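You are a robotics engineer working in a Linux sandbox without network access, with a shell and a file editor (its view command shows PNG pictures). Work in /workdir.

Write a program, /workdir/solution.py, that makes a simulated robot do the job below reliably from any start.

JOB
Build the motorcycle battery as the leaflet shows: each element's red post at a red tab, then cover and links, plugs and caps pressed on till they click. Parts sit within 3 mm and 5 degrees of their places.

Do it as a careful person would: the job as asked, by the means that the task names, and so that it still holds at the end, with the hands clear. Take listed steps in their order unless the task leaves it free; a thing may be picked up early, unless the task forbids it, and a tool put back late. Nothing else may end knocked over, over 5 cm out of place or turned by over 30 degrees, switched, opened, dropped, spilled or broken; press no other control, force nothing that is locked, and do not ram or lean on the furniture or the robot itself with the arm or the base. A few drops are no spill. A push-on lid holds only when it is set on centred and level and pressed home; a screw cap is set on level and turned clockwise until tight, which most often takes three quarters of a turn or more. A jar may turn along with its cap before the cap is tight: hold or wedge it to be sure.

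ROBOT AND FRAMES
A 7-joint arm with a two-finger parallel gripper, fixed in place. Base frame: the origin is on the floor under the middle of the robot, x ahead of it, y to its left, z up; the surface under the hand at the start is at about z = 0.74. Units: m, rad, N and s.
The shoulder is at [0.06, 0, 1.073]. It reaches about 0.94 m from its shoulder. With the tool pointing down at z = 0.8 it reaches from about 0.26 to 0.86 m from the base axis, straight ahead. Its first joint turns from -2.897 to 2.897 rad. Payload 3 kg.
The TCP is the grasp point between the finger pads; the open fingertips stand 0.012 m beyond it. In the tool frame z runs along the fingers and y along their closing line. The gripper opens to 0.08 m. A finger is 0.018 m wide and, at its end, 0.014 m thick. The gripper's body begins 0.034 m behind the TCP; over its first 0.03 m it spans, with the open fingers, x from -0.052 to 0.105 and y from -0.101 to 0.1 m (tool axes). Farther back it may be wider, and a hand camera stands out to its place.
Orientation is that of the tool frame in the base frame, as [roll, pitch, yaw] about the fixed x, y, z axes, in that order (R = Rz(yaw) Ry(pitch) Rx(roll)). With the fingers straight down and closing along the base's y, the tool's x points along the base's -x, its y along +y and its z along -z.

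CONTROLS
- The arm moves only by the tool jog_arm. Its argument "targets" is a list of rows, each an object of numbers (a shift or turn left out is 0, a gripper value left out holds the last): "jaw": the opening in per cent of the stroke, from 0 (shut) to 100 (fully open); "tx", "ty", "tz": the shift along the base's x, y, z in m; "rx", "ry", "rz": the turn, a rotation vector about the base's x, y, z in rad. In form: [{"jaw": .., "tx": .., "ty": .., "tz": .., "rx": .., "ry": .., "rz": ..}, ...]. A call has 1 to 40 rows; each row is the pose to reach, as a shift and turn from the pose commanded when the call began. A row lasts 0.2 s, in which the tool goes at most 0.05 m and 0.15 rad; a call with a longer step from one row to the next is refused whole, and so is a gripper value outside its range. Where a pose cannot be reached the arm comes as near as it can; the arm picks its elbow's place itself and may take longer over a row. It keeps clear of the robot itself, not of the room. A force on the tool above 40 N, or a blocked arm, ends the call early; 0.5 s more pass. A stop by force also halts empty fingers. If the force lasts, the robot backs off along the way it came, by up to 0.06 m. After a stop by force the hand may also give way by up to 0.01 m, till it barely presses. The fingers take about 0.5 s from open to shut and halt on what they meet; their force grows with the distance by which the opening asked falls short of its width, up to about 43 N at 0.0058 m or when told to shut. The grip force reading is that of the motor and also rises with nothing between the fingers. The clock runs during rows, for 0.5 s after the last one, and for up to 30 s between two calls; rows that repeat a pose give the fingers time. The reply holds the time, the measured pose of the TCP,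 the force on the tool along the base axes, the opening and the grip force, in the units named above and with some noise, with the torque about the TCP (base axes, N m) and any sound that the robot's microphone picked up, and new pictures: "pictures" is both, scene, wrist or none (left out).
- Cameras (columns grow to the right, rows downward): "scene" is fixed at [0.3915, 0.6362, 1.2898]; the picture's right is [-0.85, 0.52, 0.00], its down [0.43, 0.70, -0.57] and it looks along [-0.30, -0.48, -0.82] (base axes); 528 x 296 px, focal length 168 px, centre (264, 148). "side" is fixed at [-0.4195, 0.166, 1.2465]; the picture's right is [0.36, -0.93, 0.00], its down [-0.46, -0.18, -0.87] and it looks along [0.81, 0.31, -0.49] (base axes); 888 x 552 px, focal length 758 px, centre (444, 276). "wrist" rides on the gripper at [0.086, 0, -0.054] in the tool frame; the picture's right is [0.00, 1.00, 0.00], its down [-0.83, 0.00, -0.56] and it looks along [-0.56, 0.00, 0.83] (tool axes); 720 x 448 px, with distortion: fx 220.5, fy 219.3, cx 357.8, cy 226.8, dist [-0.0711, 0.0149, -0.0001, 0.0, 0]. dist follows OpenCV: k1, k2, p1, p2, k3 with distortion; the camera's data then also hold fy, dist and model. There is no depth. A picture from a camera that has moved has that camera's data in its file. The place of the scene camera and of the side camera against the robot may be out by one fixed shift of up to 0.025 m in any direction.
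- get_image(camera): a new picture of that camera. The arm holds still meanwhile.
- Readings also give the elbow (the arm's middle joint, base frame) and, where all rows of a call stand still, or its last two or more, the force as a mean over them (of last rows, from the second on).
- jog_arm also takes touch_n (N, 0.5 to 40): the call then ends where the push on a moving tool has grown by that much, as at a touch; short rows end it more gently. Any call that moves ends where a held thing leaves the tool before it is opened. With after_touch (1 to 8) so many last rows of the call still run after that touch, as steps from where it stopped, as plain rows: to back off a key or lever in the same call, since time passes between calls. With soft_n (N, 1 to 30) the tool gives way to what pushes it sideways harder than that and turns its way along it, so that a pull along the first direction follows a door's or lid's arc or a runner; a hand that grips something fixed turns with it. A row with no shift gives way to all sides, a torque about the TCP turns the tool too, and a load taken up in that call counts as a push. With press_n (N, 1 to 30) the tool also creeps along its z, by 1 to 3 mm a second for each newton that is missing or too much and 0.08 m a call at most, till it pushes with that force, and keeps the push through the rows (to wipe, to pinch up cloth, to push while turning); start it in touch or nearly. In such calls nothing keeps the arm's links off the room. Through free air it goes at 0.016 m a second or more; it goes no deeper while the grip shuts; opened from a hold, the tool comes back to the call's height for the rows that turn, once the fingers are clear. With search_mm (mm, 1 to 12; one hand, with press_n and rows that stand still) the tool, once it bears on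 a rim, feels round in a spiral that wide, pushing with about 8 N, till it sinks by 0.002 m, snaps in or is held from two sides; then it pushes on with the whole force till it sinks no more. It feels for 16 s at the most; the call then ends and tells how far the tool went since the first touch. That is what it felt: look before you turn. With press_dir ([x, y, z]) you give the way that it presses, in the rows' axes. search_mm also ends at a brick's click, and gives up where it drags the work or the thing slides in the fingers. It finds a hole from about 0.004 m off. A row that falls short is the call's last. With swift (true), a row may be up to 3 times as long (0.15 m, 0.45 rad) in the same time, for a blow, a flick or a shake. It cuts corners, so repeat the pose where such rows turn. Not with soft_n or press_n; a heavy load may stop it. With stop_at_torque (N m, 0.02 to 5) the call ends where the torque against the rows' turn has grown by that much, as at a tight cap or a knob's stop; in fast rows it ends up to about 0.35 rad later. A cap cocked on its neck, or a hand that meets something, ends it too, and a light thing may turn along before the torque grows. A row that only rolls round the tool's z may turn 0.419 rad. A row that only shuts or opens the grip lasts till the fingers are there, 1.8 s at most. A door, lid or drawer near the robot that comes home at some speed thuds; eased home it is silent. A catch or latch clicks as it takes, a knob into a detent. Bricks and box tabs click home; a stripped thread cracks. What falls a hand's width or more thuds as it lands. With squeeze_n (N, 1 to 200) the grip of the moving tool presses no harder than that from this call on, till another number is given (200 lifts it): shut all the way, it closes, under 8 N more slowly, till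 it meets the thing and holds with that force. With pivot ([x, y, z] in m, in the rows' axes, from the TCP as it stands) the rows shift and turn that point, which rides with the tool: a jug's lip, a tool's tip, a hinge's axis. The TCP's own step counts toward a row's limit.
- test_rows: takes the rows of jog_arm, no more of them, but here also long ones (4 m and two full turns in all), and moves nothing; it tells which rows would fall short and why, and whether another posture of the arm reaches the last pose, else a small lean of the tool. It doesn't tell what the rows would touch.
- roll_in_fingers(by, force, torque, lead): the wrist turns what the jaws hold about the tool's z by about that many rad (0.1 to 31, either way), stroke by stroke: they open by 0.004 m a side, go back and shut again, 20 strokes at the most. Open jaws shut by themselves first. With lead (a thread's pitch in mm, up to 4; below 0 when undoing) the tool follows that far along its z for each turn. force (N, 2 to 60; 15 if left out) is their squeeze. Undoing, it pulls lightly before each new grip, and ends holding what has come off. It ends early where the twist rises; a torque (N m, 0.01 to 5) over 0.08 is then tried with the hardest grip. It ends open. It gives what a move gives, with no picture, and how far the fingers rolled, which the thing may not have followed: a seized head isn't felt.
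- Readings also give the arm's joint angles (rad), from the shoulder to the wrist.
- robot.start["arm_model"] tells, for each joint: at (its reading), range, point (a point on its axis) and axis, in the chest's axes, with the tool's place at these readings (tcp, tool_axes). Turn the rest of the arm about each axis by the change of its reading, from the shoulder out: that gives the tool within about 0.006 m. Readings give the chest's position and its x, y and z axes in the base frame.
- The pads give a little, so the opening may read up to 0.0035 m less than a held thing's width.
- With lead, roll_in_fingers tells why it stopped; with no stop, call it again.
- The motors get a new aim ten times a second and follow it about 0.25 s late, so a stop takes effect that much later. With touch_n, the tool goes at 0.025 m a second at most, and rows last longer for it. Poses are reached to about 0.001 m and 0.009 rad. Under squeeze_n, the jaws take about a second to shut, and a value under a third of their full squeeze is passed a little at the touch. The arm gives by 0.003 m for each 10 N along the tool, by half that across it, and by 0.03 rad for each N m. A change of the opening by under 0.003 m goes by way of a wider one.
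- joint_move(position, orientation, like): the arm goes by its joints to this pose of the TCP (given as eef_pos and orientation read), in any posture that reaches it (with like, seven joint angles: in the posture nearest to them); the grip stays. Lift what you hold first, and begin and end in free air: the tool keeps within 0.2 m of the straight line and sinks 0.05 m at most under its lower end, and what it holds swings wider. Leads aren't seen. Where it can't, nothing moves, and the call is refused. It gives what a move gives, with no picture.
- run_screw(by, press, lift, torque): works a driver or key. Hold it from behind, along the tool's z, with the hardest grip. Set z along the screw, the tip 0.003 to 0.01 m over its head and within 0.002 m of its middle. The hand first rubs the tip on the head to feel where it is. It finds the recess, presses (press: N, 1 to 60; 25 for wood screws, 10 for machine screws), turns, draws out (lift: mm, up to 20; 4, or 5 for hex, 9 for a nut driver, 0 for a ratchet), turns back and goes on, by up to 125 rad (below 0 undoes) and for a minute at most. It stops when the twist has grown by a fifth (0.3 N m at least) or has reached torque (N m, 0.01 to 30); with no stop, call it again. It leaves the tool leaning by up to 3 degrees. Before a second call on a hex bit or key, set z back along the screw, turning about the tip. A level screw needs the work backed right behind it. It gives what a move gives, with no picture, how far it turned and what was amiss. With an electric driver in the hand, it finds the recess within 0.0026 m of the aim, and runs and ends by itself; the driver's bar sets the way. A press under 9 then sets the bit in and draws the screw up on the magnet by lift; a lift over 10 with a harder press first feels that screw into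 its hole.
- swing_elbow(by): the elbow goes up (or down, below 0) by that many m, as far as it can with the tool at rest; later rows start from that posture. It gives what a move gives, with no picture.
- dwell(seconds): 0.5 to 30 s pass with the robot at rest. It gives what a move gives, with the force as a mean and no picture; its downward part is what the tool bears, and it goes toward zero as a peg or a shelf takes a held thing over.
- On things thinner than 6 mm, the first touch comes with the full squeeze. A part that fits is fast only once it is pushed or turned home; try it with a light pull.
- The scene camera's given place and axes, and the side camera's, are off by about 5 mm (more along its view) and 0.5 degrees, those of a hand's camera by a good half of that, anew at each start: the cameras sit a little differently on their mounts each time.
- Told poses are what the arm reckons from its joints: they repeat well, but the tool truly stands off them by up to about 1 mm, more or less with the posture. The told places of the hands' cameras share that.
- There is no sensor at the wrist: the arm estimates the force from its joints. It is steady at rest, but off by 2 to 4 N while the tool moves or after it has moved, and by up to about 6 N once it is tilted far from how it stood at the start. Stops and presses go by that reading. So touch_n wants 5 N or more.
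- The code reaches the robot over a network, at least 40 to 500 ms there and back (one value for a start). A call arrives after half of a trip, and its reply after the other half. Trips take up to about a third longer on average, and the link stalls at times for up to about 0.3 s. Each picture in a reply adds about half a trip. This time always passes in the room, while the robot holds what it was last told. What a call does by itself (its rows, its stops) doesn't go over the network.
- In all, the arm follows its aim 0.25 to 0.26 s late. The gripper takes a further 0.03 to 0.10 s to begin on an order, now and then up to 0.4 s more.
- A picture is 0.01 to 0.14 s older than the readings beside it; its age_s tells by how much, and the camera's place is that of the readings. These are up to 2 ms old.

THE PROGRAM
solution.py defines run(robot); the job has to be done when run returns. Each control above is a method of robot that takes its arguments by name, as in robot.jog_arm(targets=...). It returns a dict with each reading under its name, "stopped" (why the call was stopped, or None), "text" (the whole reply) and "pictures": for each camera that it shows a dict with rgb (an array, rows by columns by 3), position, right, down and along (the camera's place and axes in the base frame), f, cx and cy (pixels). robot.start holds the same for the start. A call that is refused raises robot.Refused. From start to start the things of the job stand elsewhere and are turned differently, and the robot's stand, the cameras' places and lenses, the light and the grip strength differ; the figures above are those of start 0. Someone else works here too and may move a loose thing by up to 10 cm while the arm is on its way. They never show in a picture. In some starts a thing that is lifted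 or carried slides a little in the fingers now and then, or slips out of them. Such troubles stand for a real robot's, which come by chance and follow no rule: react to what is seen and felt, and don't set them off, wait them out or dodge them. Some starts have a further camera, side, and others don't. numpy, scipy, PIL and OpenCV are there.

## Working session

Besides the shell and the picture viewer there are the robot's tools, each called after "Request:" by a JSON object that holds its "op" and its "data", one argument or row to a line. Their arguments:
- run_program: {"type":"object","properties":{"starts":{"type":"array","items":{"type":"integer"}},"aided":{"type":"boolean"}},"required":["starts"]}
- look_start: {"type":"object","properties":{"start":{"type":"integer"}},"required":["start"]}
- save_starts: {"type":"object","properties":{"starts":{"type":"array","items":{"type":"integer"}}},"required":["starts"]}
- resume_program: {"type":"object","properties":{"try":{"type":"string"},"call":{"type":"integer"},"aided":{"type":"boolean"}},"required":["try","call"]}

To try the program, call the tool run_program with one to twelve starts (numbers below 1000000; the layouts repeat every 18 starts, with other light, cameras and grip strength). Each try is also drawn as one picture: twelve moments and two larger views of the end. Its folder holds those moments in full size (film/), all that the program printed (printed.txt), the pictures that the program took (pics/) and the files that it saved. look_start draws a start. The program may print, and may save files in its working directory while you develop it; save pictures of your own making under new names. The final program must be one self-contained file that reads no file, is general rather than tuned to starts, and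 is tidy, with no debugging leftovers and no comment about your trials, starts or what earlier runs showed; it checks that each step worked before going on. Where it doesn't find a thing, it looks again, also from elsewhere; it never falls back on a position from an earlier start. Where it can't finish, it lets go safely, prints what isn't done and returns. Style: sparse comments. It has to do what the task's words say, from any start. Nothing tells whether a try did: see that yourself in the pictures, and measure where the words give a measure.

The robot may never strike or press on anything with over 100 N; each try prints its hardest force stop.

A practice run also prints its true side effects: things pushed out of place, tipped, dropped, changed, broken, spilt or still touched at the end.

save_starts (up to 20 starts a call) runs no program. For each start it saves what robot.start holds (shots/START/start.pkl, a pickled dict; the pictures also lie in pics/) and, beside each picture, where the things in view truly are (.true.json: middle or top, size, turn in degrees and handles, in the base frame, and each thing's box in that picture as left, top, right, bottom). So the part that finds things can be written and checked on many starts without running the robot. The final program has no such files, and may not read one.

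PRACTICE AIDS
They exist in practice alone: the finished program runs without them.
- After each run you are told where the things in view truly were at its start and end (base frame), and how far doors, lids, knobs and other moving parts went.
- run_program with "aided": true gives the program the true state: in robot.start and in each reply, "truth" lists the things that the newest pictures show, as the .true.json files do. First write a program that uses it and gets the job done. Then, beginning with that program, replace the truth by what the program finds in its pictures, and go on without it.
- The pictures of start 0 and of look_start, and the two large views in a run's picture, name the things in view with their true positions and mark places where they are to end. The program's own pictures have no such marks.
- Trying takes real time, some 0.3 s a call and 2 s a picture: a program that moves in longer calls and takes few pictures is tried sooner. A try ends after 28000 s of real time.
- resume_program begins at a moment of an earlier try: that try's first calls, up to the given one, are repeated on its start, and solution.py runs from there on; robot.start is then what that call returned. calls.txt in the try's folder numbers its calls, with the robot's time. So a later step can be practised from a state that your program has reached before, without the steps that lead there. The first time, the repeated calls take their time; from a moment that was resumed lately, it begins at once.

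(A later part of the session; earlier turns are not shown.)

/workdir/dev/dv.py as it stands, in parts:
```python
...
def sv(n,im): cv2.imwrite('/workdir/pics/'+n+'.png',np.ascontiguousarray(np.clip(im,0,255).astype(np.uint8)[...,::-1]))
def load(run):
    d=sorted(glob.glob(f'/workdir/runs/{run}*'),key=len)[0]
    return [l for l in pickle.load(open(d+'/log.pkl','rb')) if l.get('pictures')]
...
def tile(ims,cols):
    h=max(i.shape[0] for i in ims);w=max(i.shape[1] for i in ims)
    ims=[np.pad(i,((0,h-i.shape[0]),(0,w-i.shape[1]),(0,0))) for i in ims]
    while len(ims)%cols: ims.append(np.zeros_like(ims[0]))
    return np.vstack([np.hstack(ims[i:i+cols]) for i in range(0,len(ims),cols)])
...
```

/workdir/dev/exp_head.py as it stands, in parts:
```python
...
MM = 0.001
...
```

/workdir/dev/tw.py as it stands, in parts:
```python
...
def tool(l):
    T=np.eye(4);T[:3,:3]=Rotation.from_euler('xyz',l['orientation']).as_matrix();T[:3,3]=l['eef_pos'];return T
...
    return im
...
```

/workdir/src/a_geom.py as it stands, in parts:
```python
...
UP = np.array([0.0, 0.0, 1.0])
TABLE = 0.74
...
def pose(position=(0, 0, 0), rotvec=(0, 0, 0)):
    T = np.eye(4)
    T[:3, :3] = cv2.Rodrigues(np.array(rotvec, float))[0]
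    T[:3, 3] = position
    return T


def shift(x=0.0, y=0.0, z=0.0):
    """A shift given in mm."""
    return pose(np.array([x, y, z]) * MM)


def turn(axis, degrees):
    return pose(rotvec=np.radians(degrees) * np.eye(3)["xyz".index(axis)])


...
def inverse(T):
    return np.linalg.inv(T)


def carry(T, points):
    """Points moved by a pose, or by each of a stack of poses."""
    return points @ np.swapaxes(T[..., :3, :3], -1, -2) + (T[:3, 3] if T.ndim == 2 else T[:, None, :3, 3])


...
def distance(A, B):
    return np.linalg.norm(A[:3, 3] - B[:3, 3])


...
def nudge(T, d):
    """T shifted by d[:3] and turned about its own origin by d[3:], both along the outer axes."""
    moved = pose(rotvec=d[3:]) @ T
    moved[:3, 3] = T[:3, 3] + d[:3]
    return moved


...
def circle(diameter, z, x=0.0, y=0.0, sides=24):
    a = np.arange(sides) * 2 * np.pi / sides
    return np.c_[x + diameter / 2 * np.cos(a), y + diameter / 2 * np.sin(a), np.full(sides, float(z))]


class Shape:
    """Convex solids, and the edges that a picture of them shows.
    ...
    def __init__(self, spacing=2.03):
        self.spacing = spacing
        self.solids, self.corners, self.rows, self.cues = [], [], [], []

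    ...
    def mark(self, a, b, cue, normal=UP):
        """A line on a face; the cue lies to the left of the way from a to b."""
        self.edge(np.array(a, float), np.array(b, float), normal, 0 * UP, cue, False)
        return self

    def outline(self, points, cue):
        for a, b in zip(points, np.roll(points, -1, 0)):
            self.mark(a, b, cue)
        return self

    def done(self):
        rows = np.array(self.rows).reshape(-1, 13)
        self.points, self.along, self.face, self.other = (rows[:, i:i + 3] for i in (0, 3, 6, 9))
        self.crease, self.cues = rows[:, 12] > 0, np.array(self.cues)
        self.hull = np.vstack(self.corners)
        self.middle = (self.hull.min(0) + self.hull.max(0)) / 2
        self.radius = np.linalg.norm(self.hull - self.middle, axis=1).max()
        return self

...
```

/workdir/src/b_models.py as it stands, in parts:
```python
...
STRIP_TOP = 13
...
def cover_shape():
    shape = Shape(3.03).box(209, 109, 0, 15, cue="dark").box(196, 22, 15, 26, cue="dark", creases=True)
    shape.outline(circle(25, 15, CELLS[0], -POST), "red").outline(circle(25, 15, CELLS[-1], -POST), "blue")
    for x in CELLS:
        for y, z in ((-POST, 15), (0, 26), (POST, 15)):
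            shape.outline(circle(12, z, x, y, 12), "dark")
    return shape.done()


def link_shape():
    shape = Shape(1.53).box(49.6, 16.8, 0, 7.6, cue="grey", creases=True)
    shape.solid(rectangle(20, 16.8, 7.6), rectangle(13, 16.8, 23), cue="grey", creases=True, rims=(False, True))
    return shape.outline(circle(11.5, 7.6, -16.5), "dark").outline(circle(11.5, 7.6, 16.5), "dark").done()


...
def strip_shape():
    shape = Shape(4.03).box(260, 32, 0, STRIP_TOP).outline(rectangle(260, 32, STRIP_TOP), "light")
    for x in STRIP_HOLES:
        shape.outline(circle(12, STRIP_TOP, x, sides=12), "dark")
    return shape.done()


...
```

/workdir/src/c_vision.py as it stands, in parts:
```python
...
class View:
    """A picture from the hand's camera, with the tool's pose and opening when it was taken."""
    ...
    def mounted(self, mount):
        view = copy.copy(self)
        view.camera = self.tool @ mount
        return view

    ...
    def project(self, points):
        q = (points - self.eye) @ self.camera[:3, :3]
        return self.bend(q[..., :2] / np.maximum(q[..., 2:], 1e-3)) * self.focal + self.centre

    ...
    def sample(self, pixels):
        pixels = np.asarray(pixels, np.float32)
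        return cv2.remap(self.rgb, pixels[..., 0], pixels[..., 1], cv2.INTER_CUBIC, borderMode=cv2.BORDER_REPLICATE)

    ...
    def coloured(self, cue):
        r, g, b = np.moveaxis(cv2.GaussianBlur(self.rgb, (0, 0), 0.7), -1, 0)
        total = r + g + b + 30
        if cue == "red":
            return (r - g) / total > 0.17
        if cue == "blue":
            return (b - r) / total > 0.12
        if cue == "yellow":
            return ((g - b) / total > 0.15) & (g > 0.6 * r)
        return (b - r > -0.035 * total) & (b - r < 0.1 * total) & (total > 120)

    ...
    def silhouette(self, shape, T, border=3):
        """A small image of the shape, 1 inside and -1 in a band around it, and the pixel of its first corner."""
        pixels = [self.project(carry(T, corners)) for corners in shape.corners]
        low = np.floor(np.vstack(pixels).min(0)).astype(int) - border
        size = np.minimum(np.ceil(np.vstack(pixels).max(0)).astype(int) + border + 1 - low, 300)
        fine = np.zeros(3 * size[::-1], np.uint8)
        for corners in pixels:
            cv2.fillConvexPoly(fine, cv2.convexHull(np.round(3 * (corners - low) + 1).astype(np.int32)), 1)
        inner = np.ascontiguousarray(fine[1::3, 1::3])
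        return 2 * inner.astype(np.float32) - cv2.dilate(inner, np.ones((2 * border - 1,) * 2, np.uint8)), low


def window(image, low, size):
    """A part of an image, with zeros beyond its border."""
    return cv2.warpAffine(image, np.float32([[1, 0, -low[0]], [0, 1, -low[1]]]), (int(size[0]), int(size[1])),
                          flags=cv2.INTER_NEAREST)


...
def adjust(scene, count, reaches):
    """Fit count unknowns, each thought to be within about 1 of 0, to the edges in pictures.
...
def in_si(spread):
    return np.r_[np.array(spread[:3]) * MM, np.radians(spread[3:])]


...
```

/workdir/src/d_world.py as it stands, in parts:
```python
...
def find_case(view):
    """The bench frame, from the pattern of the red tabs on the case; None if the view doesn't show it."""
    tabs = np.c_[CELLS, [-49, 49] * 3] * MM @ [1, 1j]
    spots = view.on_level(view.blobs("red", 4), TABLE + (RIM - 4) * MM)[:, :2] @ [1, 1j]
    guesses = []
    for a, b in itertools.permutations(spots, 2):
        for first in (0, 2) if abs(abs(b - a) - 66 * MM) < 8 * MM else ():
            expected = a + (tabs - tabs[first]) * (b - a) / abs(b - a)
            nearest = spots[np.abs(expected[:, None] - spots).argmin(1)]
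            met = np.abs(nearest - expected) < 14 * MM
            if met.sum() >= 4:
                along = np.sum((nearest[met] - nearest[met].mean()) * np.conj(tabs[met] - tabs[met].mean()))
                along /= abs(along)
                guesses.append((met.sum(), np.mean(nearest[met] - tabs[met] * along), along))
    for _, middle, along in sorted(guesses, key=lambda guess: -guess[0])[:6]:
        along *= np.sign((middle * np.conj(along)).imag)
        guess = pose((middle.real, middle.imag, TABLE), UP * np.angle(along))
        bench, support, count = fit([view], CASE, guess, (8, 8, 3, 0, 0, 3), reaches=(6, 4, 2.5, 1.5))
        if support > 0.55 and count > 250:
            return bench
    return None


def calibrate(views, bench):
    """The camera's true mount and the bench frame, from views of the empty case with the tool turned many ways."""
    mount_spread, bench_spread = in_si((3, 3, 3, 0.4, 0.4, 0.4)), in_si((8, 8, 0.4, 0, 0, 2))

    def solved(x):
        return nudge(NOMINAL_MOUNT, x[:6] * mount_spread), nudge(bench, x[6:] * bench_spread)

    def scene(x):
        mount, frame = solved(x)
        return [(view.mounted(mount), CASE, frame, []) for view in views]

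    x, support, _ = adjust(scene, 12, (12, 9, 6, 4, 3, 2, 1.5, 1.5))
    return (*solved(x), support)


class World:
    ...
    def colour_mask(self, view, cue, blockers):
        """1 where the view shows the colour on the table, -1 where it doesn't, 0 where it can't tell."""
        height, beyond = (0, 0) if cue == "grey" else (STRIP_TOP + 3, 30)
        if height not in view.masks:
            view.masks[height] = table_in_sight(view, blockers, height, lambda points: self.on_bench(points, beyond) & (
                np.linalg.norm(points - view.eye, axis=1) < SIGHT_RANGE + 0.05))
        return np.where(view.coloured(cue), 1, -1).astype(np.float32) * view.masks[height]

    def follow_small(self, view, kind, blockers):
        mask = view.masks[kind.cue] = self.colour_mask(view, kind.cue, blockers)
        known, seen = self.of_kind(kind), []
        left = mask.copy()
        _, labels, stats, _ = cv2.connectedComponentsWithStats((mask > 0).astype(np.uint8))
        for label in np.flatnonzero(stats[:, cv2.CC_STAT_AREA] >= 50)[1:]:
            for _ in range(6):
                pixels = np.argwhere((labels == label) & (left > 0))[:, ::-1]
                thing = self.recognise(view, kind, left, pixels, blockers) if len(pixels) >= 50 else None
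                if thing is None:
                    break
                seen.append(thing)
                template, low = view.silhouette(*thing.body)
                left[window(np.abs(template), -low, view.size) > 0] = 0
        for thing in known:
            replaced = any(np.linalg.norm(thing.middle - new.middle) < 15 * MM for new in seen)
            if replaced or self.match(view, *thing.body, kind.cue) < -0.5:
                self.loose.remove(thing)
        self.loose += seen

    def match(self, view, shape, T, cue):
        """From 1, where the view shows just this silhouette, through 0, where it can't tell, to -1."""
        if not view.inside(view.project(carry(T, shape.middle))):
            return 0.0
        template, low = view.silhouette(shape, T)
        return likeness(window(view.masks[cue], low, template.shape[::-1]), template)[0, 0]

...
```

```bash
            scores = likeness(window(mask, low - slack, np.array(template.shape[::-1]) + 2 * slack), template)
            if scores.max() > best[0]:
                best = scores.max(), rest, pixel + np.unravel_index(scores.argmax(), scores.shape)[::-1] - slack
        score, rest, pixel = best
        return score, pose(np.r_[view.on_level(pixel, height)[:2], TABLE]) @ rest, pixel

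    def recognise(self, view, kind, mask, pixels, blockers):
        """The part that accounts best for some of the pixels of a patch, if there is one."""
        own = np.minimum(mask, 0)
        own[pixels[:, 1], pixels[:, 0]] = 1
        slack = np.ptp(pixels, axis=0) // 2 + 2
        pixel = (pixels.min(0) + pixels.max(0)) / 2
        if slack.max() > 100:
            return None
        score, T, pixel = self.best_rest(view, kind, kind.rests[0][::2], own, pixel, slack)
        if score < 0.2 or np.linalg.norm(T[:3, 3] - view.eye) > SIGHT_RANGE:
            return None
        guesses = [self.best_rest(view, kind, rests, own, pixel, 6)[1] for rests in kind.rests]
        if kind is PLUG:
            guesses += [hole for hole in self.holes if distance(hole, guesses[0]) < 15 * MM]
        earlier = [old for thing in self.of_kind(kind) if distance(thing.pose, T) < 35 * MM for old in thing.views]
        earlier = list(dict.fromkeys(earlier))
        options = []
        for rank, guess in enumerate(guesses):
            yaw = 8 if rank == 2 or kind is LINK else 0
            T, support, _ = fit([view], kind.shape, guess, (2, 2, 0, 0, 0, yaw), blockers, (3, 2, 1.5))
            scores = [self.match(old, kind.shape, T, kind.cue) for old in earlier]
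            score = self.match(view, kind.shape, T, kind.cue)
            merit = score + 0.5 * support + (np.mean(np.maximum(scores, 0)) if scores else 0) + (0.1, 0, 0, 0.1)[rank]
            if score > 0.45 and support > 0.4:
                options.append((merit, T, [old for old, s in zip(earlier, scores) if s > 0.3], (rank, score, support)))
        if not options:
            return None
        _, T, views, dbg = max(options, key=lambda option: option[0])
        thing = Thing(kind, T, views[:2] + views[2:][-1:] + [view])
        thing.debug = dbg, [(o[3][0], round(o[0], 2)) for o in options]
        return thing
E
cat > dev/tw.py <<'E'
import sys,time; sys.path.insert(0,'dev')
from dv import *
G=globals(); src(G,'a_','b_','c_','d_')
def tool(l):
    T=np.eye(4);T[:3,:3]=Rotation.from_euler('xyz',l['orientation']).as_matrix();T[:3,3]=l['eef_pos'];return T
def draw(v,bodies,col=(255,0,255),im=None):
    im=np.ascontiguousarray(v.rgb.clip(0,255).astype(np.uint8)) if im is None else im
    for s,T in bodies:
        if not len(s.points): continue
        i,_,_=visible_edges(v,s,T,[])
        for p in v.project(carry(T,s.points[i])): cv2.circle(im,tuple((p*16).astype(int).tolist()),6,col,-1,cv2.LINE_AA,4)
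    return im
def table_gain(v,bench):
    pts=carry(bench,grid(np.arange(-150,400,10),np.arange(-200,100,10),[0])*MM)
    pts=pts[~v.hidden(pts,[(CASE,bench)])]
    return TABLE_COLOUR/np.median(v.sample(v.project(pts)[None])[0],0)
def survey(st,order=(3,0,1,4,5,6,7,8),verbose=False):
    L=load(f'008_start{st}'); B=pickle.load(open(f'runs/008_start{st}/B.pkl','rb'))
    V=[View(l['pictures']['wrist'],tool(l),l['width'],NOMINAL_MOUNT,np.ones(3)) for l in L]
    t=time.time(); b=find_case(V[0])
    if b is None: print(st,'no case'); return
    M,b2,sup=calibrate(V[:5],b); g=table_gain(V[3].mounted(M),b2)
    V=[View(l['pictures']['wrist'],tool(l),l['width'],M,g) for l in L]
    t1=time.time(); W=World(b2,[V[3],V[1],V[4]]); t2=time.time()
    print(st,'first',(inverse(B)@b)[:3,3]*1000,'cal',(inverse(B)@b2)[:3,3]*1000,round(sup,2),g,'edge',W.front_edge,[(T[:2,3]*1000,round(bearing(T[:3,0]),1),round(s,2)) for T,s in W.debug],round(t1-t,1),round(t2-t1,1))
    for i in order:
        t=time.time(); W.observe(V[i])
        print('  ',i,[len(W.of_kind(k)) for k in (ELEMENT,COVER,LINK,PLUG,RED_CAP,BLUE_CAP)],round(time.time()-t,1),end='')
    print()
    if verbose:
        for t in W.loose: print('    ',t.kind.name,carry(inverse(W.bench),t.middle)*1000,len(t.views),getattr(t,'debug',''))
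    return W,V
if __name__=='__main__':
    for st in map(int,sys.argv[1:]):
        W,V=survey(st,verbose=len(sys.argv)==2)
    sv('t',tile([draw(V[i],W.bodies()) for i in (0,3,7,8)],2))
E
python3 dev/tw.py 2
```

```text
2 first [  0.49  -2.07 742.87] cal [ -0.     0.65 742.91] 0.86 [0.96 0.99 0.95] edge -236 [(array([-75.1 , 207.27]), np.float64(-0.6), np.float64(0.88)), (array([ 125.19, -135.38]), np.float64(0.0), np.float64(0.99))] 0.3 5.2
   3 [5, 0, 0, 5, 1, 1] 1.0   0 [5, 0, 0, 5, 1, 1] 0.5   1 [5, 0, 0, 5, 1, 1] 0.8   4 [5, 0, 0, 5, 1, 1] 0.7   5 [6, 0, 0, 5, 1, 1] 0.4   6 [6, 0, 0, 5, 1, 1] 0.7   7 [6, 1, 1, 6, 1, 1] 1.1   8 [6, 1, 2, 6, 1, 1] 0.6
     element [-204.29  -74.94   58.59] 1 
     element [-274.1   -74.12   58.59] 1 
     element [-204.22   56.08   58.59] 1 
     element [-274.2    57.82   58.59] 1 
     element [-345.31   57.58   58.59] 1 
     element [-345.15  -74.45   58.59] 1 
     cover [291.43 113.88  10.09] 1 
     plug [ 195.79 -191.45   10.59] 4 ((0, np.float32(0.94512194), np.float64(0.8428571428571429)), [(0, np.float64(2.12)), (1, np.float64(1.79)), (2, np.float64(1.11))])
     plug [  79.41 -191.52   10.59] 4 ((0, np.float32(0.9040512), np.float64(0.9668381656919207)), [(0, np.float64(2.2)), (1, np.float64(1.69)), (2, np.float64(1.0))])
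     plug [ -37.42 -197.04   10.59] 4 ((0, np.float32(0.9040248), np.float64(0.9558823529411765)), [(0, np.float64(2.09)), (1, np.float64(1.54)), (2, np.float64(1.08))])
     plug [  31.13 -181.61   10.59] 4 ((0, np.float32(0.9164927), np.float64(0.9714285714285714)), [(0, np.float64(2.18)), (1, np.float64(1.55))])
     plug [ 117.26 -101.02    6.24] 4 ((2, np.float32(0.80409354), np.float64(0.7831325301204819)), [(0, np.float64(1.48)), (1, np.float64(1.47)), (2, np.float64(1.89))])
     red cap [-139.23 -151.44   10.09] 4 ((0, np.float32(0.9498525), np.float64(1.0)), [(0, np.float64(2.22)), (1, np.float64(2.16)), (2, np.float64(1.75))])
     blue cap [ -52.43 -124.56   10.09] 4 ((0, np.float32(0.80786026), np.float64(1.0)), [(0, np.float64(2.01)), (1, np.float64(1.98)), (2, np.float64(1.11))])
     link [173.05 -48.86   8.59] 1 ((0, np.float32(0.57714283), np.float64(0.9419283670457926)), [(0, np.float64(1.15)), (1, np.float64(0.84))])
     plug [ 305.87 -192.84   10.59] 2 ((0, np.float32(0.9690881), np.float64(0.9625)), [(0, np.float64(2.1)), (1, np.float64(1.51)), (2, np.float64(1.38))])
     link [221.44 -23.43   8.59] 1 ((0, np.float32(0.5394402), np.float64(0.7311456006410889)), [(0, np.float64(1.01))])
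```

```bash
cd /workdir; cat > /tmp/g1.py <<'E'
exec(open('dev/tw.py').read().split("if __name__")[0])
ims=[]
for st in (2,10,13):
    L=load(f'008_start{st}'); B=pickle.load(open(f'runs/008_start{st}/B.pkl','rb'))
    V=[View(l['pictures']['wrist'],tool(l),l['width'],NOMINAL_MOUNT,np.ones(3)) for l in L]
    g=table_gain(V[3],B@shift(z=740)); l=L[8]; v=View(l['pictures']['wrist'],tool(l),l['width'],NOMINAL_MOUNT,g)
    r,gg,b=np.moveaxis(cv2.GaussianBlur(v.rgb,(0,0),.7),-1,0); c=(b-r)/(r+gg+b+30)
    z=lambda im:cv2.resize(im[0:230,180:480],None,fx=1.7,fy=1.7,interpolation=cv2.INTER_NEAREST)
    ims+=[z(v.rgb),z(cv2.applyColorMap(np.clip((c+.12)/.2*255,0,255).astype(np.uint8),cv2.COLORMAP_JET)[...,::-1].astype(np.float32)),z(np.repeat(v.coloured('grey')[...,None]*255.,3,2).astype(np.float32))]
sv('t',tile(ims,3))
# focal scale
for st in (1,2,4,6,8,10,11,13,14,16):
    L=load(f'008_start{st}'); B=pickle.load(open(f'runs/008_start{st}/B.pkl','rb'))@shift(z=740)
    V=[View(l['pictures']['wrist'],tool(l),l['width'],NOMINAL_MOUNT,np.ones(3)) for l in L]
    ms,bs=in_si((3,3,3,.4,.4,.4)),in_si((8,8,5,0,0,2))
    def scene(x):
        out=[]
        for v in V[:5]+V[6:8]:
            w=v.mounted(nudge(NOMINAL_MOUNT,x[:6]*ms)); w.focal=v.focal*(1+.01*x[12]); w.centre=v.centre+x[13:15]*2; w.dist=v.dist+[.01*x[15],0,0,0,0]; out.append((w,CASE,nudge(B,x[6:12]*bs),[]))
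        return out
    x,s,n=adjust(scene,16,(12,9,6,4,3,2,1.5,1.5)); print(st,round(s,2),x[:3]*3,x[3:6]*.4,x[6:9]*[8,8,5],'f%',x[12:13],'c',x[13:15]*2,'k1',x[15:],V[0].focal)
E
python3 /tmp/g1.py
```

```text
1 0.88 [-3.04 -2.59  0.89] [ 0.01 -0.06 -0.08] [-0.27  0.88 -0.04] f% [0.27] c [0.02 0.96] k1 [-0.15] [220.5 219.3]
2 0.86 [-1.81  2.21 -1.27] [ 0.18  0.05 -0.11] [0.49 0.47 3.01] f% [0.22] c [-0.28 -0.  ] k1 [0.17] [220.5 219.3]
4 0.87 [ 0.36 -2.79  1.63] [0.07 0.39 0.4 ] [-0.04  0.07 -0.98] f% [0.14] c [-1.26 -0.71] k1 [0.15] [220.5 219.3]
6 0.86 [-1.33  0.99  1.77] [-0.06  0.15  0.15] [0.04 0.46 1.89] f% [0.12] c [0.14 0.26] k1 [0.21] [220.5 219.3]
8 0.87 [-4.5  -0.16  3.36] [-0.   -0.03  0.28] [-0.07 -0.08 -0.82] f% [0.63] c [-0.78  0.54] k1 [0.22] [220.5 219.3]
10 0.89 [ 1.71 -2.96 -2.23] [ 0.25 -0.21  0.07] [-1.59  0.84  0.9 ] f% [0.2] c [-0.6   0.66] k1 [-0.13] [220.5 219.3]
11 0.87 [ 0.22 -1.25  0.05] [ 0.26  0.19 -0.19] [-1.04  0.81  0.51] f% [0.52] c [-0.57 -0.02] k1 [0.13] [220.5 219.3]
13 0.87 [-0.51 -2.25 -4.96] [-0.24 -0.04  0.1 ] [1.13 0.13 0.61] f% [0.59] c [-0.08 -0.22] k1 [0.42] [220.5 219.3]
14 0.84 [ 2.17 -1.38 -5.06] [ 0.04  0.37 -0.59] [ 0.12 -0.29  0.87] f% [0.42] c [-0.67  0.19] k1 [0.06] [220.5 219.3]
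16 0.89 [-1.35  0.34 -2.17] [0.1  0.28 0.11] [-0.11  0.39  0.9 ] f% [0.27] c [-0.77  0.68] k1 [-0.05] [220.5 219.3]
```

View /workdir/pics/t.png

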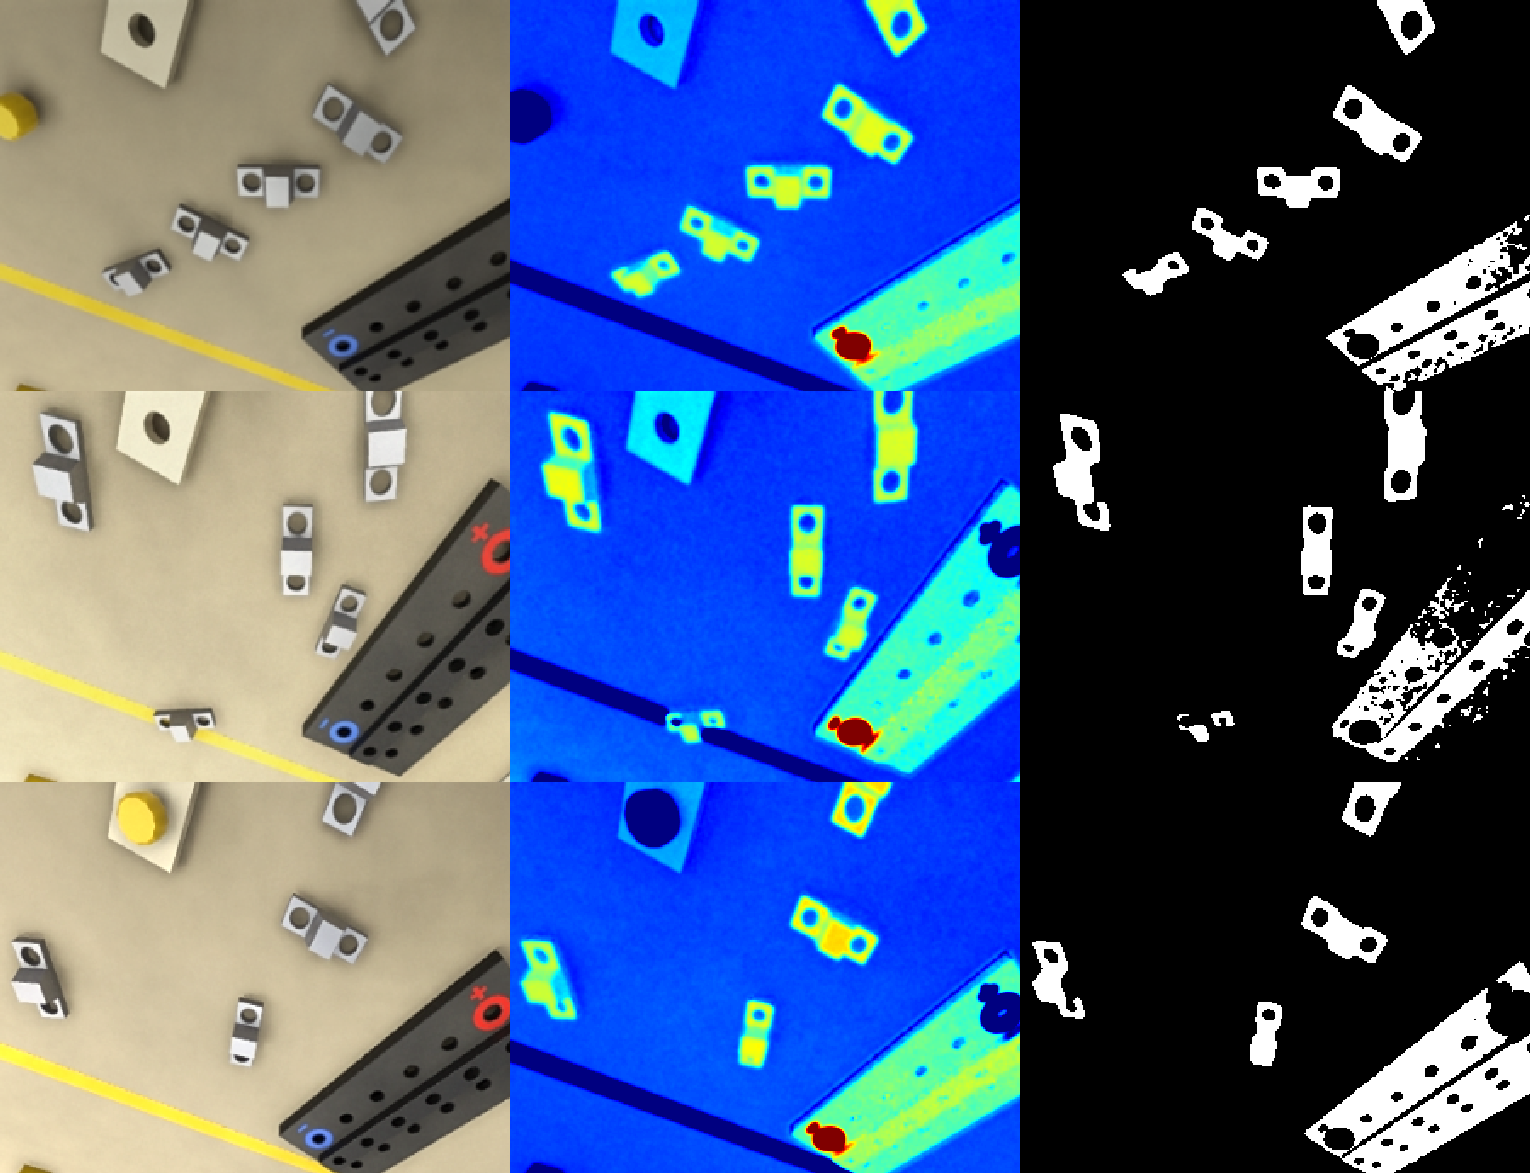

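```bash
cd /workdir; cat > /tmp/g2.py <<'E'
exec(open('dev/tw.py').read().split("if __name__")[0])
def fingers(y0,y1,z1,x1):
    s=Shape(1.03)
    for k in (-1,1):
        a,b=(x1,k*y0,z1),(x1,k*y1,z1)
        s.mark(*((a,b) if k<0 else (b,a)),'dark',np.array([1.,0,0]))
    return s.done()
rows=[]
for zs in (5,.01):
  ims=[]
  for st in (1,2,4,6,8,10,11,13,14,16):
    L=load(f'008_start{st}'); B=pickle.load(open(f'runs/008_start{st}/B.pkl','rb'))@shift(z=740)
    V=[View(l['pictures']['wrist'],tool(l),l['width'],NOMINAL_MOUNT,np.ones(3)) for l in L]
    ms,bs=in_si((3,3,3,.4,.4,.4)),in_si((8,8,zs,0,0,2))
    scene=lambda x:[(v.mounted(nudge(NOMINAL_MOUNT,x[:6]*ms)),CASE,nudge(B,x[6:12]*bs),[]) for v in V[:5]]
    x,s,n=adjust(scene,12,(12,9,6,4,3,2,1.5,1.5)); print(zs,st,round(s,3),x[:3]*3,x[3:6]*.4,x[6:9]*[8,8,zs])
    v=V[3].mounted(nudge(NOMINAL_MOUNT,x[:6]*ms))
    zz,yy=np.meshgrid(np.arange(20,-20,-.2),np.arange(32,62,.2),indexing='ij')
    im=np.vstack([v.sample(v.project(carry(v.tool,np.stack([0*yy+9,k*yy,zz],-1)*MM))) for k in (-1,1)])
    im=np.ascontiguousarray((255*(im.clip(0,255)/255)**.6).astype(np.uint8)); 
    for r in (40,240): im[r,::4]=(255,0,0)
    im[::4,40]=(255,0,0); im[::4,110]=(255,0,0); ims.append(im)
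  rows.append(np.hstack(ims))
sv('t',np.vstack(rows))
E
python3 /tmp/g2.py
```

```text
5 1 0.849 [-3.09 -2.36  1.52] [0.02 0.11 0.09] [-0.26  0.88 -0.19]
5 2 0.86 [-2.03  1.94 -0.8 ] [ 0.16  0.04 -0.45] [0.45 0.46 2.93]
5 4 0.857 [ 0.22 -3.09  1.48] [-0.19  0.23  0.01] [-0.05  0.11 -0.68]
5 6 0.863 [-1.54  1.03  1.94] [-0.01  0.21  0.16] [0.02 0.52 2.08]
5 8 0.833 [-4.71 -0.31  4.99] [-0.2  -0.07  0.11] [-0.07 -0.07 -1.28]
5 10 0.87 [ 1.73 -2.77 -1.6 ] [ 0.05 -0.13  0.27] [-1.57  0.86  0.71]
5 11 0.86 [-0.05 -1.21  0.84] [ 0.11  0.11 -0.17] [-1.05  0.83  0.53]
5 13 0.871 [-1.06 -2.35 -3.75] [-0.2  -0.12 -0.13] [1.05 0.12 0.31]
5 14 0.824 [ 1.92 -1.37 -4.27] [-0.09  0.36 -0.7 ] [ 0.1  -0.31  0.77]
5 16 0.876 [-1.47  0.25 -1.58] [-0.06  0.39 -0.07] [-0.12  0.4   0.82]
0.01 1 0.851 [-3.09 -2.36  1.33] [0.02 0.11 0.08] [-0.25  0.88 -0.  ]
0.01 2 0.812 [-2.06  1.93  2.14] [ 0.16  0.05 -0.45] [0.43 0.44 0.  ]
0.01 4 0.859 [ 0.19 -3.1   0.81] [-0.19  0.24  0.02] [-0.03  0.13 -0.  ]
0.01 6 0.854 [-1.53  0.99  4.01] [-0.01  0.2   0.15] [0.02 0.49 0.  ]
0.01 8 0.832 [-4.71 -0.28  3.73] [-0.2  -0.06  0.12] [-0.06 -0.04 -0.  ]
0.01 10 0.868 [ 1.76 -2.78 -0.89] [ 0.05 -0.14  0.27] [-1.57  0.84  0.  ]
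0.01 11 0.863 [-0.04 -1.21  1.37] [ 0.11  0.11 -0.18] [-1.05  0.83  0.  ]
0.01 13 0.87 [-1.08 -2.33 -3.45] [-0.19 -0.12 -0.13] [1.04 0.11 0.  ]
0.01 14 0.826 [ 2.02 -1.36 -3.47] [-0.07  0.32 -0.73] [ 0.11 -0.36  0.  ]
0.01 16 0.875 [-1.47  0.26 -0.78] [-0.05  0.39 -0.07] [-0.13  0.39  0.  ]
```

View /workdir/pics/t.png

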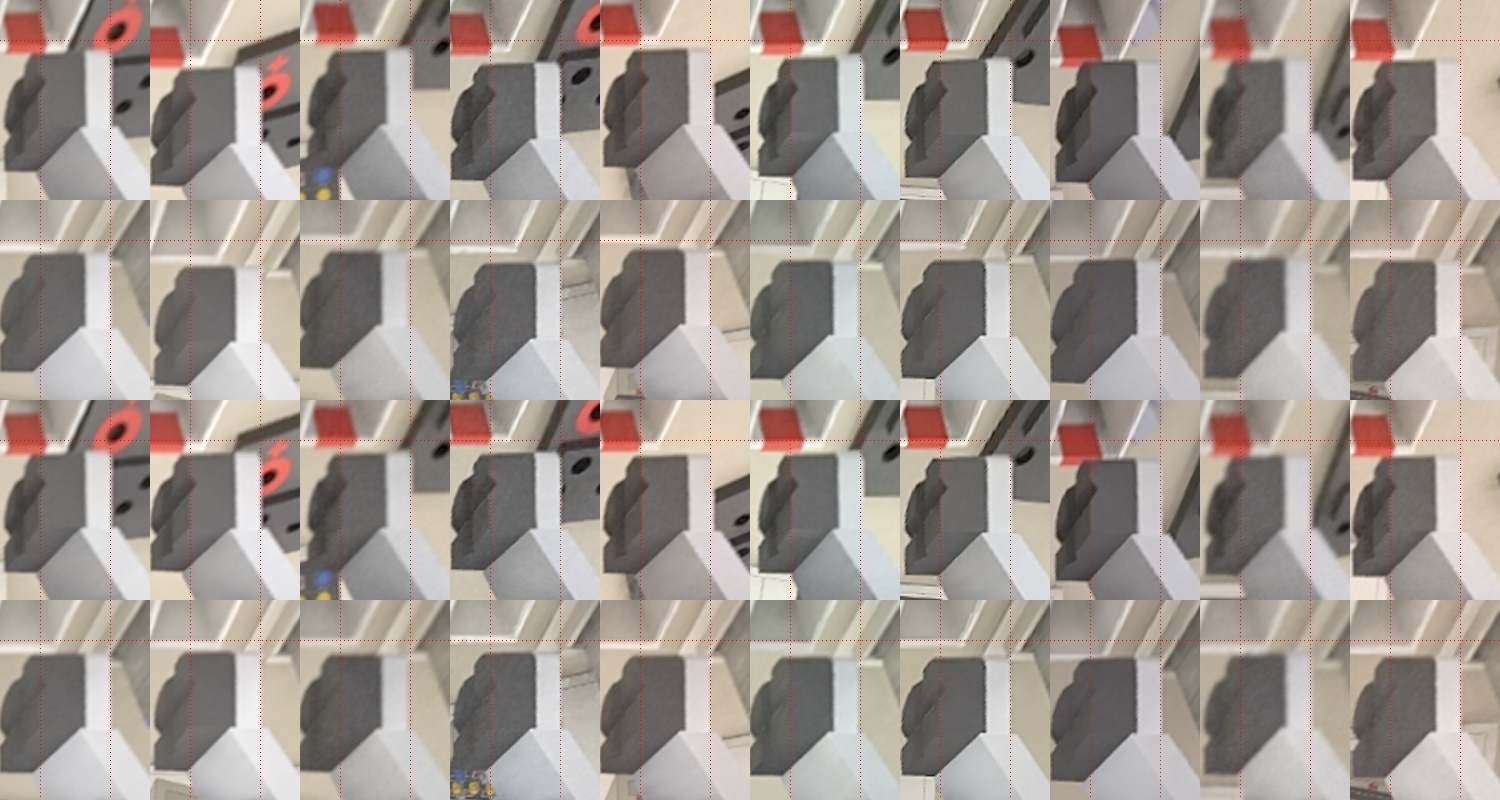

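```bash
cd /workdir; python3 - <<'E'
def rep(p,a,b):
    s=open(p).read(); assert s.count(a)==1,(p,a,s.count(a)); open(p,'w').write(s.replace(a,b))
rep('src/a_geom.py','self.solids, self.corners, self.rows, self.cues = [], [], [], []','self.solids, self.corners, self.bores, self.rows, self.cues = [], [], [], [], []')
rep('src/a_geom.py','''    def done(self):''','''    def bore(self, diameter, z, x, y=0.0):
        self.bores.append(circle(diameter, z, x, y, 16) * MM)
        return self.outline(circle(diameter, z, x, y, 16), "dark")

    def done(self):''')
rep('src/b_models.py','shape.outline(circle(12, z, x, y, 12), "dark")','shape.bore(12, z, x, y)')
rep('src/b_models.py','shape.outline(circle(11.5, 7.6, -16.5), "dark").outline(circle(11.5, 7.6, 16.5), "dark").done()','shape.bore(11.5, 7.6, -16.5).bore(11.5, 7.6, 16.5).done()')
rep('src/b_models.py','shape.outline(circle(12, STRIP_TOP, x, sides=12), "dark")','shape.bore(12, STRIP_TOP, x)')
rep('src/c_vision.py','''        return (b - r > -0.035 * total) & (b - r < 0.1 * total) & (total > 120)''','''        return ((b - r > -0.048 * total) | (total < 240) & (b - r > -0.07 * total)) & (b - r < 0.1 * total)''')
rep('src/c_vision.py','''        fine = np.zeros(3 * size[::-1], np.uint8)
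        for corners in pixels:
            cv2.fillConvexPoly(fine, cv2.convexHull(np.round(3 * (corners - low) + 1).astype(np.int32)), 1)
        inner = np.ascontiguousarray(fine[1::3, 1::3])
        return 2 * inner.astype(np.float32) - cv2.dilate(inner, np.ones((2 * border - 1,) * 2, np.uint8)), low
''','''
        def drawn(polygons):
            fine = np.zeros(3 * size[::-1], np.uint8)
            for corners in polygons:
                cv2.fillConvexPoly(fine, cv2.convexHull(np.round(3 * (corners - low) + 1).astype(np.int32)), 1)
            return fine[1::3, 1::3].astype(np.float32)

        inner, bores = drawn(pixels), drawn(self.project(carry(T, rim)) for rim in shape.bores)
        return inner * (2 - bores) - cv2.dilate(inner, np.ones((2 * border - 1,) * 2, np.uint8)), low
''')
rep('src/d_world.py','in_si((8, 8, 0.4, 0, 0, 2))','in_si((8, 8, 0, 0, 0, 2))')
rep('src/d_world.py','            return bench\n','            return pose(UP * (TABLE - bench[2, 3])) @ bench\n')
rep('src/d_world.py','''                left[window(np.abs(template), -low, view.size) > 0] = 0''','''                left[window(np.abs(template), -low, view.size) > 0] = 0''')
rep('dev/tw.py','calibrate(V[:5],b)','calibrate([V[i] for i in (0,1,2,4)],b)')
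E
python3 dev/tw.py 1 2 4 6 8 10 11 13 14 16 2>&1 | sed 's/np.float64//g;s/array//g'
```

```text
1 first [ -4.34  -0.52 740.  ] cal [ -0.81   0.44 740.  ] 0.84 [1.01 1.03 1.  ] edge -236 [(([-61.99, 231.27]), (-8.7), (0.9)), (([ 125.27, -135.14]), (0.0), (0.93))] 0.2 4.7
   3 [5, 0, 2, 6, 1, 1] 1.1   0 [5, 0, 2, 6, 1, 1] 0.4   1 [5, 0, 2, 6, 1, 1] 0.6   4 [5, 0, 2, 6, 1, 1] 0.5   5 [6, 0, 2, 6, 1, 1] 0.4   6 [6, 0, 3, 6, 1, 1] 0.7   7 [6, 1, 4, 6, 1, 1] 0.9   8 [6, 1, 4, 6, 1, 1] 0.5
2 first [  0.49  -2.07 740.  ] cal [ -0.01   0.65 740.  ] 0.85 [0.96 0.98 0.95] edge -238 [(([-75.7 , 207.39]), (-0.6), (0.7)), (([ 125.17, -135.98]), (-0.4), (0.79))] 0.2 4.5
   3 [5, 0, 2, 6, 1, 1] 1.1   0 [5, 0, 2, 6, 1, 1] 0.4   1 [5, 0, 2, 6, 1, 1] 0.7   4 [5, 0, 2, 6, 1, 1] 0.6   5 [6, 0, 2, 6, 1, 1] 0.4   6 [6, 0, 3, 6, 1, 1] 0.8   7 [6, 1, 4, 6, 1, 1] 1.0   8 [6, 1, 5, 6, 1, 1] 0.6
4 first [ -1.04   2.22 740.  ] cal [ -0.12   0.05 740.  ] 0.85 [1.09 1.11 1.1 ] edge -236 [(([ -9.91, 220.74]), (-12.5), (0.41)), (([ 124.74, -135.54]), (-0.0), (0.47))] 0.2 4.1
   3 [5, 0, 3, 6, 2, 1] 1.1   0 [5, 0, 3, 6, 2, 1] 0.4   1 [5, 0, 3, 6, 2, 1] 0.4   4 [5, 0, 3, 6, 2, 1] 0.5   5 [6, 0, 3, 6, 2, 1] 0.4   6 [6, 0, 3, 6, 2, 1] 0.8   7 [6, 0, 3, 6, 2, 1] 1.0   8 [6, 0, 4, 6, 2, 1] 0.7
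6 first [  0.55  -0.31 740.  ] cal [  0.01   0.51 740.  ] 0.88 [1.11 1.11 1.06] edge -238 [(([-57.64, 176.4 ]), (15.2), (0.8)), (([ 125.65, -135.96]), (-0.0), (0.9))] 0.2 4.1
   3 [5, 0, 2, 6, 1, 1] 1.1   0 [5, 0, 2, 6, 1, 1] 0.4   1 [5, 0, 2, 6, 1, 1] 0.5   4 [5, 0, 2, 6, 1, 1] 0.5   5 [6, 0, 2, 6, 1, 1] 0.4   6 [6, 0, 2, 6, 1, 1] 0.7   7 [6, 1, 3, 6, 1, 1] 0.9   8 [6, 1, 3, 6, 1, 1] 0.6
8 first [ -1.99  -5.   740.  ] cal [  0.   -0.1 740. ] 0.83 [0.94 0.99 0.98] edge -236 [(([-96.5 , 220.13]), (13.2), (0.7)), (([ 124.92, -135.04]), (0.2), (0.84))] 0.2 4.0
   3 [5, 0, 1, 6, 1, 1] 1.0   0 [5, 0, 1, 6, 1, 1] 0.3   1 [5, 0, 1, 6, 1, 1] 0.5   4 [5, 0, 1, 6, 1, 1] 0.4   5 [6, 0, 1, 6, 1, 1] 0.3   6 [6, 0, 1, 6, 1, 1] 0.7   7 [6, 1, 3, 6, 1, 1] 1.0   8 [6, 1, 4, 6, 1, 1] 0.6
10 first [ -4.09   3.29 740.  ] cal [ -1.57   0.85 740.  ] 0.86 [0.99 0.96 0.95] edge -236 [(([146.84, 207.79]), (11.1), (0.72)), (([ 124.65, -135.64]), (-0.0), (0.96))] 0.2 7.2
   3 [5, 0, 2, 6, 2, 1] 1.5   0 [5, 0, 2, 6, 2, 1] 0.3   1 [5, 0, 2, 6, 2, 1] 0.7   4 [5, 0, 2, 6, 2, 1] 0.6   5 [6, 0, 2, 6, 2, 1] 0.4   6 [6, 0, 4, 6, 2, 1] 1.1   7 [6, 0, 4, 6, 2, 1] 1.2   8 [6, 0, 4, 6, 2, 1] 1.0
11 first [ -2.21   1.76 740.  ] cal [ -1.05   0.83 740.  ] 0.87 [1.12 1.13 1.11] edge -236 [(([ 25.89, 221.78]), (5.4), (0.96)), (([ 125.17, -135.52]), (0.1), (0.97))] 0.3 6.5
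   3 [5, 0, 3, 6, 1, 1] 1.3   0 [5, 0, 3, 6, 1, 1] 0.4   1 [5, 0, 3, 6, 1, 1] 0.7   4 [5, 0, 3, 6, 1, 1] 0.6   5 [6, 0, 3, 6, 1, 1] 0.4   6 [6, 0, 3, 6, 1, 1] 0.9   7 [6, 1, 4, 6, 1, 1] 1.2   8 [6, 1, 4, 6, 1, 1] 0.8
13 first [ -1.25  -0.51 740.  ] cal [  0.65   0.81 740.  ] 0.87 [1.22 1.26 1.2 ] edge -236 [(([-108.08,  238.39]), (-5.8), (0.83)), (([ 125.19, -135.33]), (0.1), (0.95))] 0.2 6.6
   3 [5, 0, 3, 6, 1, 1] 1.4   0 [5, 0, 3, 6, 1, 1] 0.3   1 [5, 0, 3, 6, 1, 1] 0.7   4 [5, 0, 3, 6, 1, 1] 0.7   5 [6, 0, 3, 6, 1, 1] 0.4   6 [6, 0, 3, 6, 1, 1] 0.8   7 [6, 1, 5, 6, 1, 1] 1.1   8 [6, 1, 5, 6, 1, 1] 0.7
14 first [  2.07   2.42 740.  ] cal [  0.09  -0.3  740.  ] 0.8 [1.11 1.14 1.12] edge -236 [(([ 16.39, 216.74]), (-0.4), (0.83)), (([ 125.47, -135.41]), (0.0), (0.89))] 0.2 6.0
   3 [5, 0, 3, 6, 2, 1] 1.3   0 [5, 0, 3, 6, 2, 1] 0.4   1 [5, 0, 3, 6, 2, 1] 0.7   4 [5, 0, 3, 6, 2, 1] 0.6   5 [6, 0, 3, 6, 2, 1] 0.4   6 [6, 0, 3, 6, 2, 1] 0.9   7 [6, 0, 4, 6, 2, 2] 1.3   8 [6, 0, 4, 6, 2, 2] 0.9
16 first [  0.5    0.25 740.  ] cal [ -0.37   0.19 740.  ] 0.87 [1.01 1.07 1.05] edge -236 [(([119.12, 175.15]), (2.5), (0.54)), (([ 124.91, -135.78]), (-0.0), (0.93))] 0.3 5.9
   3 [5, 0, 2, 6, 1, 1] 1.2   0 [5, 0, 2, 6, 1, 1] 0.3   1 [5, 0, 2, 6, 1, 1] 0.9   4 [5, 0, 2, 6, 1, 1] 0.7   5 [6, 0, 2, 6, 1, 1] 0.4   6 [6, 0, 2, 6, 1, 1] 1.2   7 [6, 0, 4, 6, 2, 1] 1.2   8 [6, 0, 4, 6, 2, 1] 0.7
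```

```bash
cd /workdir; cat > /tmp/g3.py <<'E'
exec(open('dev/tw.py').read().split("if __name__")[0])
import json
ims=[]
for st in (4,10,14,16,6):
    W,V=survey(st,order=(3,))
    tr={}
    for f in glob.glob(f'shots/{st}/**/*.true.json',recursive=True):
        j=json.load(open(f)); j=j if isinstance(j,list) else j.get('things',j)
        for t in j: tr[(t['name'],tuple(np.round(t['centre'],3)))]=t
    for t in tr.values():
        k={'cell link':LINK,'motorcycle battery cover':COVER}.get(t['name'])
        if not k: continue
        T=pose(np.r_[t['centre'][:2],TABLE])@turn('z',t['yaw']); o=[]
        for i in (3,7,8):
            v=V[i]
            if k is LINK and 'grey' not in v.masks: v.masks['grey']=W.colour_mask(v,'grey',W.fixtures)
            T2,s,n=fit([v],k.shape,T,(2,2,0,0,0,4),W.fixtures,(3,2,1.5))
            o.append('%.2f/%d m%.2f d%.1f r%.2f'%(s,n,W.match(v,k.shape,T2,'grey') if k is LINK else 0,distance(T,T2)*1000,np.linalg.norm(v.eye-T[:3,3])))
            if k is COVER and i==8: ims.append(draw(v,[(k.shape,T2)])[60:330,150:600])
        print('   ',k.name,carry(inverse(W.bench),T[:3,3])[:2].round(3)*1000,o)
sv('t',cv2.resize(tile(ims[:4],2),None,fx=1.7,fy=1.7,interpolation=cv2.INTER_CUBIC))
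E
python3 /tmp/g3.py | grep -v first
```

```text
   3 [5, 0, 3, 6, 2, 1] 2.1
    cover [274.  81.] ['0.84/608 m0.00 d1.6 r0.43', '0.74/622 m0.00 d2.1 r0.39', '0.96/622 m0.00 d0.9 r0.31']
    link [171. -57.] ['0.71/190 m0.60 d0.9 r0.34', '0.83/157 m0.83 d1.0 r0.31', '0.72/54 m0.00 d1.4 r0.25']
    link [224. -34.] ['0.82/195 m0.44 d0.9 r0.37', '0.77/194 m0.68 d0.9 r0.32', '0.66/146 m0.86 d0.5 r0.26']
    link [281. -57.] ['0.78/191 m0.47 d1.7 r0.41', '0.82/200 m0.60 d1.4 r0.34', '0.86/195 m0.72 d1.1 r0.27']
    link [372. -89.] ['0.74/195 m0.49 d1.7 r0.48', '0.82/199 m0.41 d1.3 r0.38', '0.83/195 m0.49 d1.1 r0.31']
    link [429. -78.] ['0.72/177 m0.00 d2.6 r0.52', '0.74/185 m0.15 d2.2 r0.42', '0.72/181 m0.20 d2.0 r0.35']
   3 [5, 0, 2, 6, 2, 1] 2.2
    cover [277.  79.] ['0.98/606 m0.00 d2.9 r0.43', '1.00/622 m0.00 d2.5 r0.39', '1.00/622 m0.00 d2.9 r0.31']
    link [191. -37.] ['0.65/188 m0.54 d2.9 r0.36', '0.89/156 m0.69 d2.4 r0.32', '0.91/123 m0.65 d2.7 r0.26']
    link [258. -49.] ['0.67/186 m0.45 d2.8 r0.40', '0.90/153 m0.79 d2.7 r0.33', '0.92/157 m0.84 d2.8 r0.26']
    link [285.  -1.] ['0.86/144 m0.63 d3.1 r0.42', '0.69/189 m0.49 d2.4 r0.36', '0.76/190 m0.64 d2.7 r0.28']
    link [ 283. -175.] ['0.71/187 m0.34 d2.7 r0.43', '0.79/190 m0.63 d1.9 r0.33', '0.81/198 m0.51 d2.4 r0.28']
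    link [422. -69.] ['0.67/196 m-0.02 d3.6 r0.52', '0.75/203 m-0.02 d2.5 r0.42', '0.71/198 m-0.03 d2.8 r0.34']
   3 [5, 0, 3, 6, 2, 1] 2.1
    cover [300. 107.] ['0.75/586 m0.00 d3.2 r0.46', '0.70/598 m0.00 d2.9 r0.42', '0.75/598 m0.00 d0.9 r0.34']
    link [172. -25.] ['0.82/195 m0.56 d2.1 r0.35', '0.85/152 m0.82 d1.0 r0.32', '0.97/120 m0.78 d1.3 r0.26']
    link [224. -33.] ['0.77/195 m0.44 d2.2 r0.38', '0.82/197 m0.63 d1.3 r0.33', '0.78/195 m0.82 d0.8 r0.26']
    link [ 267. -102.] ['0.77/189 m0.50 d2.5 r0.41', '0.81/189 m0.66 d1.5 r0.33', '0.73/154 m0.82 d0.7 r0.27']
    link [349. -58.] ['0.75/199 m0.43 d2.7 r0.46', '0.86/192 m0.49 d1.8 r0.38', '0.85/197 m0.57 d1.3 r0.30']
    link [ 431. -111.] ['0.70/195 m0.00 d3.4 r0.53', '0.77/195 m0.40 d2.4 r0.42', '0.71/195 m0.35 d1.9 r0.36']
   3 [5, 0, 2, 6, 1, 1] 1.2
    cover [342. 111.] ['0.91/569 m0.00 d3.3 r0.49', '0.99/618 m0.00 d1.6 r0.44', '0.99/631 m0.00 d1.6 r0.35']
    link [174. -69.] ['0.75/195 m0.41 d0.7 r0.35', '0.83/157 m0.83 d0.1 r0.31', '0.93/29 m0.00 d0.9 r0.25']
    link [181.  42.] ['0.69/173 m0.54 d1.8 r0.37', '0.65/190 m0.41 d0.9 r0.35', '0.77/197 m0.50 d1.2 r0.28']
    link [258. -54.] ['0.71/193 m0.25 d1.3 r0.40', '0.73/195 m0.47 d0.2 r0.33', '0.80/206 m0.63 d0.4 r0.26']
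    link [346. -53.] ['0.63/186 m0.31 d2.3 r0.46', '0.67/196 m0.45 d1.1 r0.37', '0.69/193 m0.47 d0.5 r0.30']
    link [451. -95.] ['0.65/183 m0.00 d2.9 r0.54', '0.75/196 m-0.01 d1.4 r0.44', '0.70/202 m-0.14 d1.1 r0.36']
   3 [5, 0, 2, 6, 1, 1] 2.2
    cover [281. 102.] ['0.99/569 m0.00 d3.8 r0.44', '0.99/598 m0.00 d2.6 r0.40', '1.00/610 m0.00 d1.0 r0.32']
    link [166. -28.] ['0.77/188 m0.60 d1.8 r0.34', '0.81/152 m0.78 d0.6 r0.31', '0.94/63 m0.00 d2.6 r0.25']
    link [223. -74.] ['0.68/184 m0.61 d2.6 r0.37', '0.82/188 m0.72 d0.9 r0.31', '0.94/155 m0.91 d1.5 r0.25']
    link [304. -22.] ['0.68/191 m0.43 d3.1 r0.43', '0.74/191 m0.49 d1.6 r0.36', '0.73/189 m0.57 d0.9 r0.28']
    link [ 371. -124.] ['0.34/200 m0.02 d1.7 r0.48', '0.79/195 m0.39 d2.6 r0.38', '0.74/198 m0.36 d1.4 r0.31']
    link [405. -37.] ['0.35/193 m-0.09 d1.9 r0.50', '0.67/186 m0.33 d3.0 r0.41', '0.70/192 m0.34 d1.3 r0.33']
```

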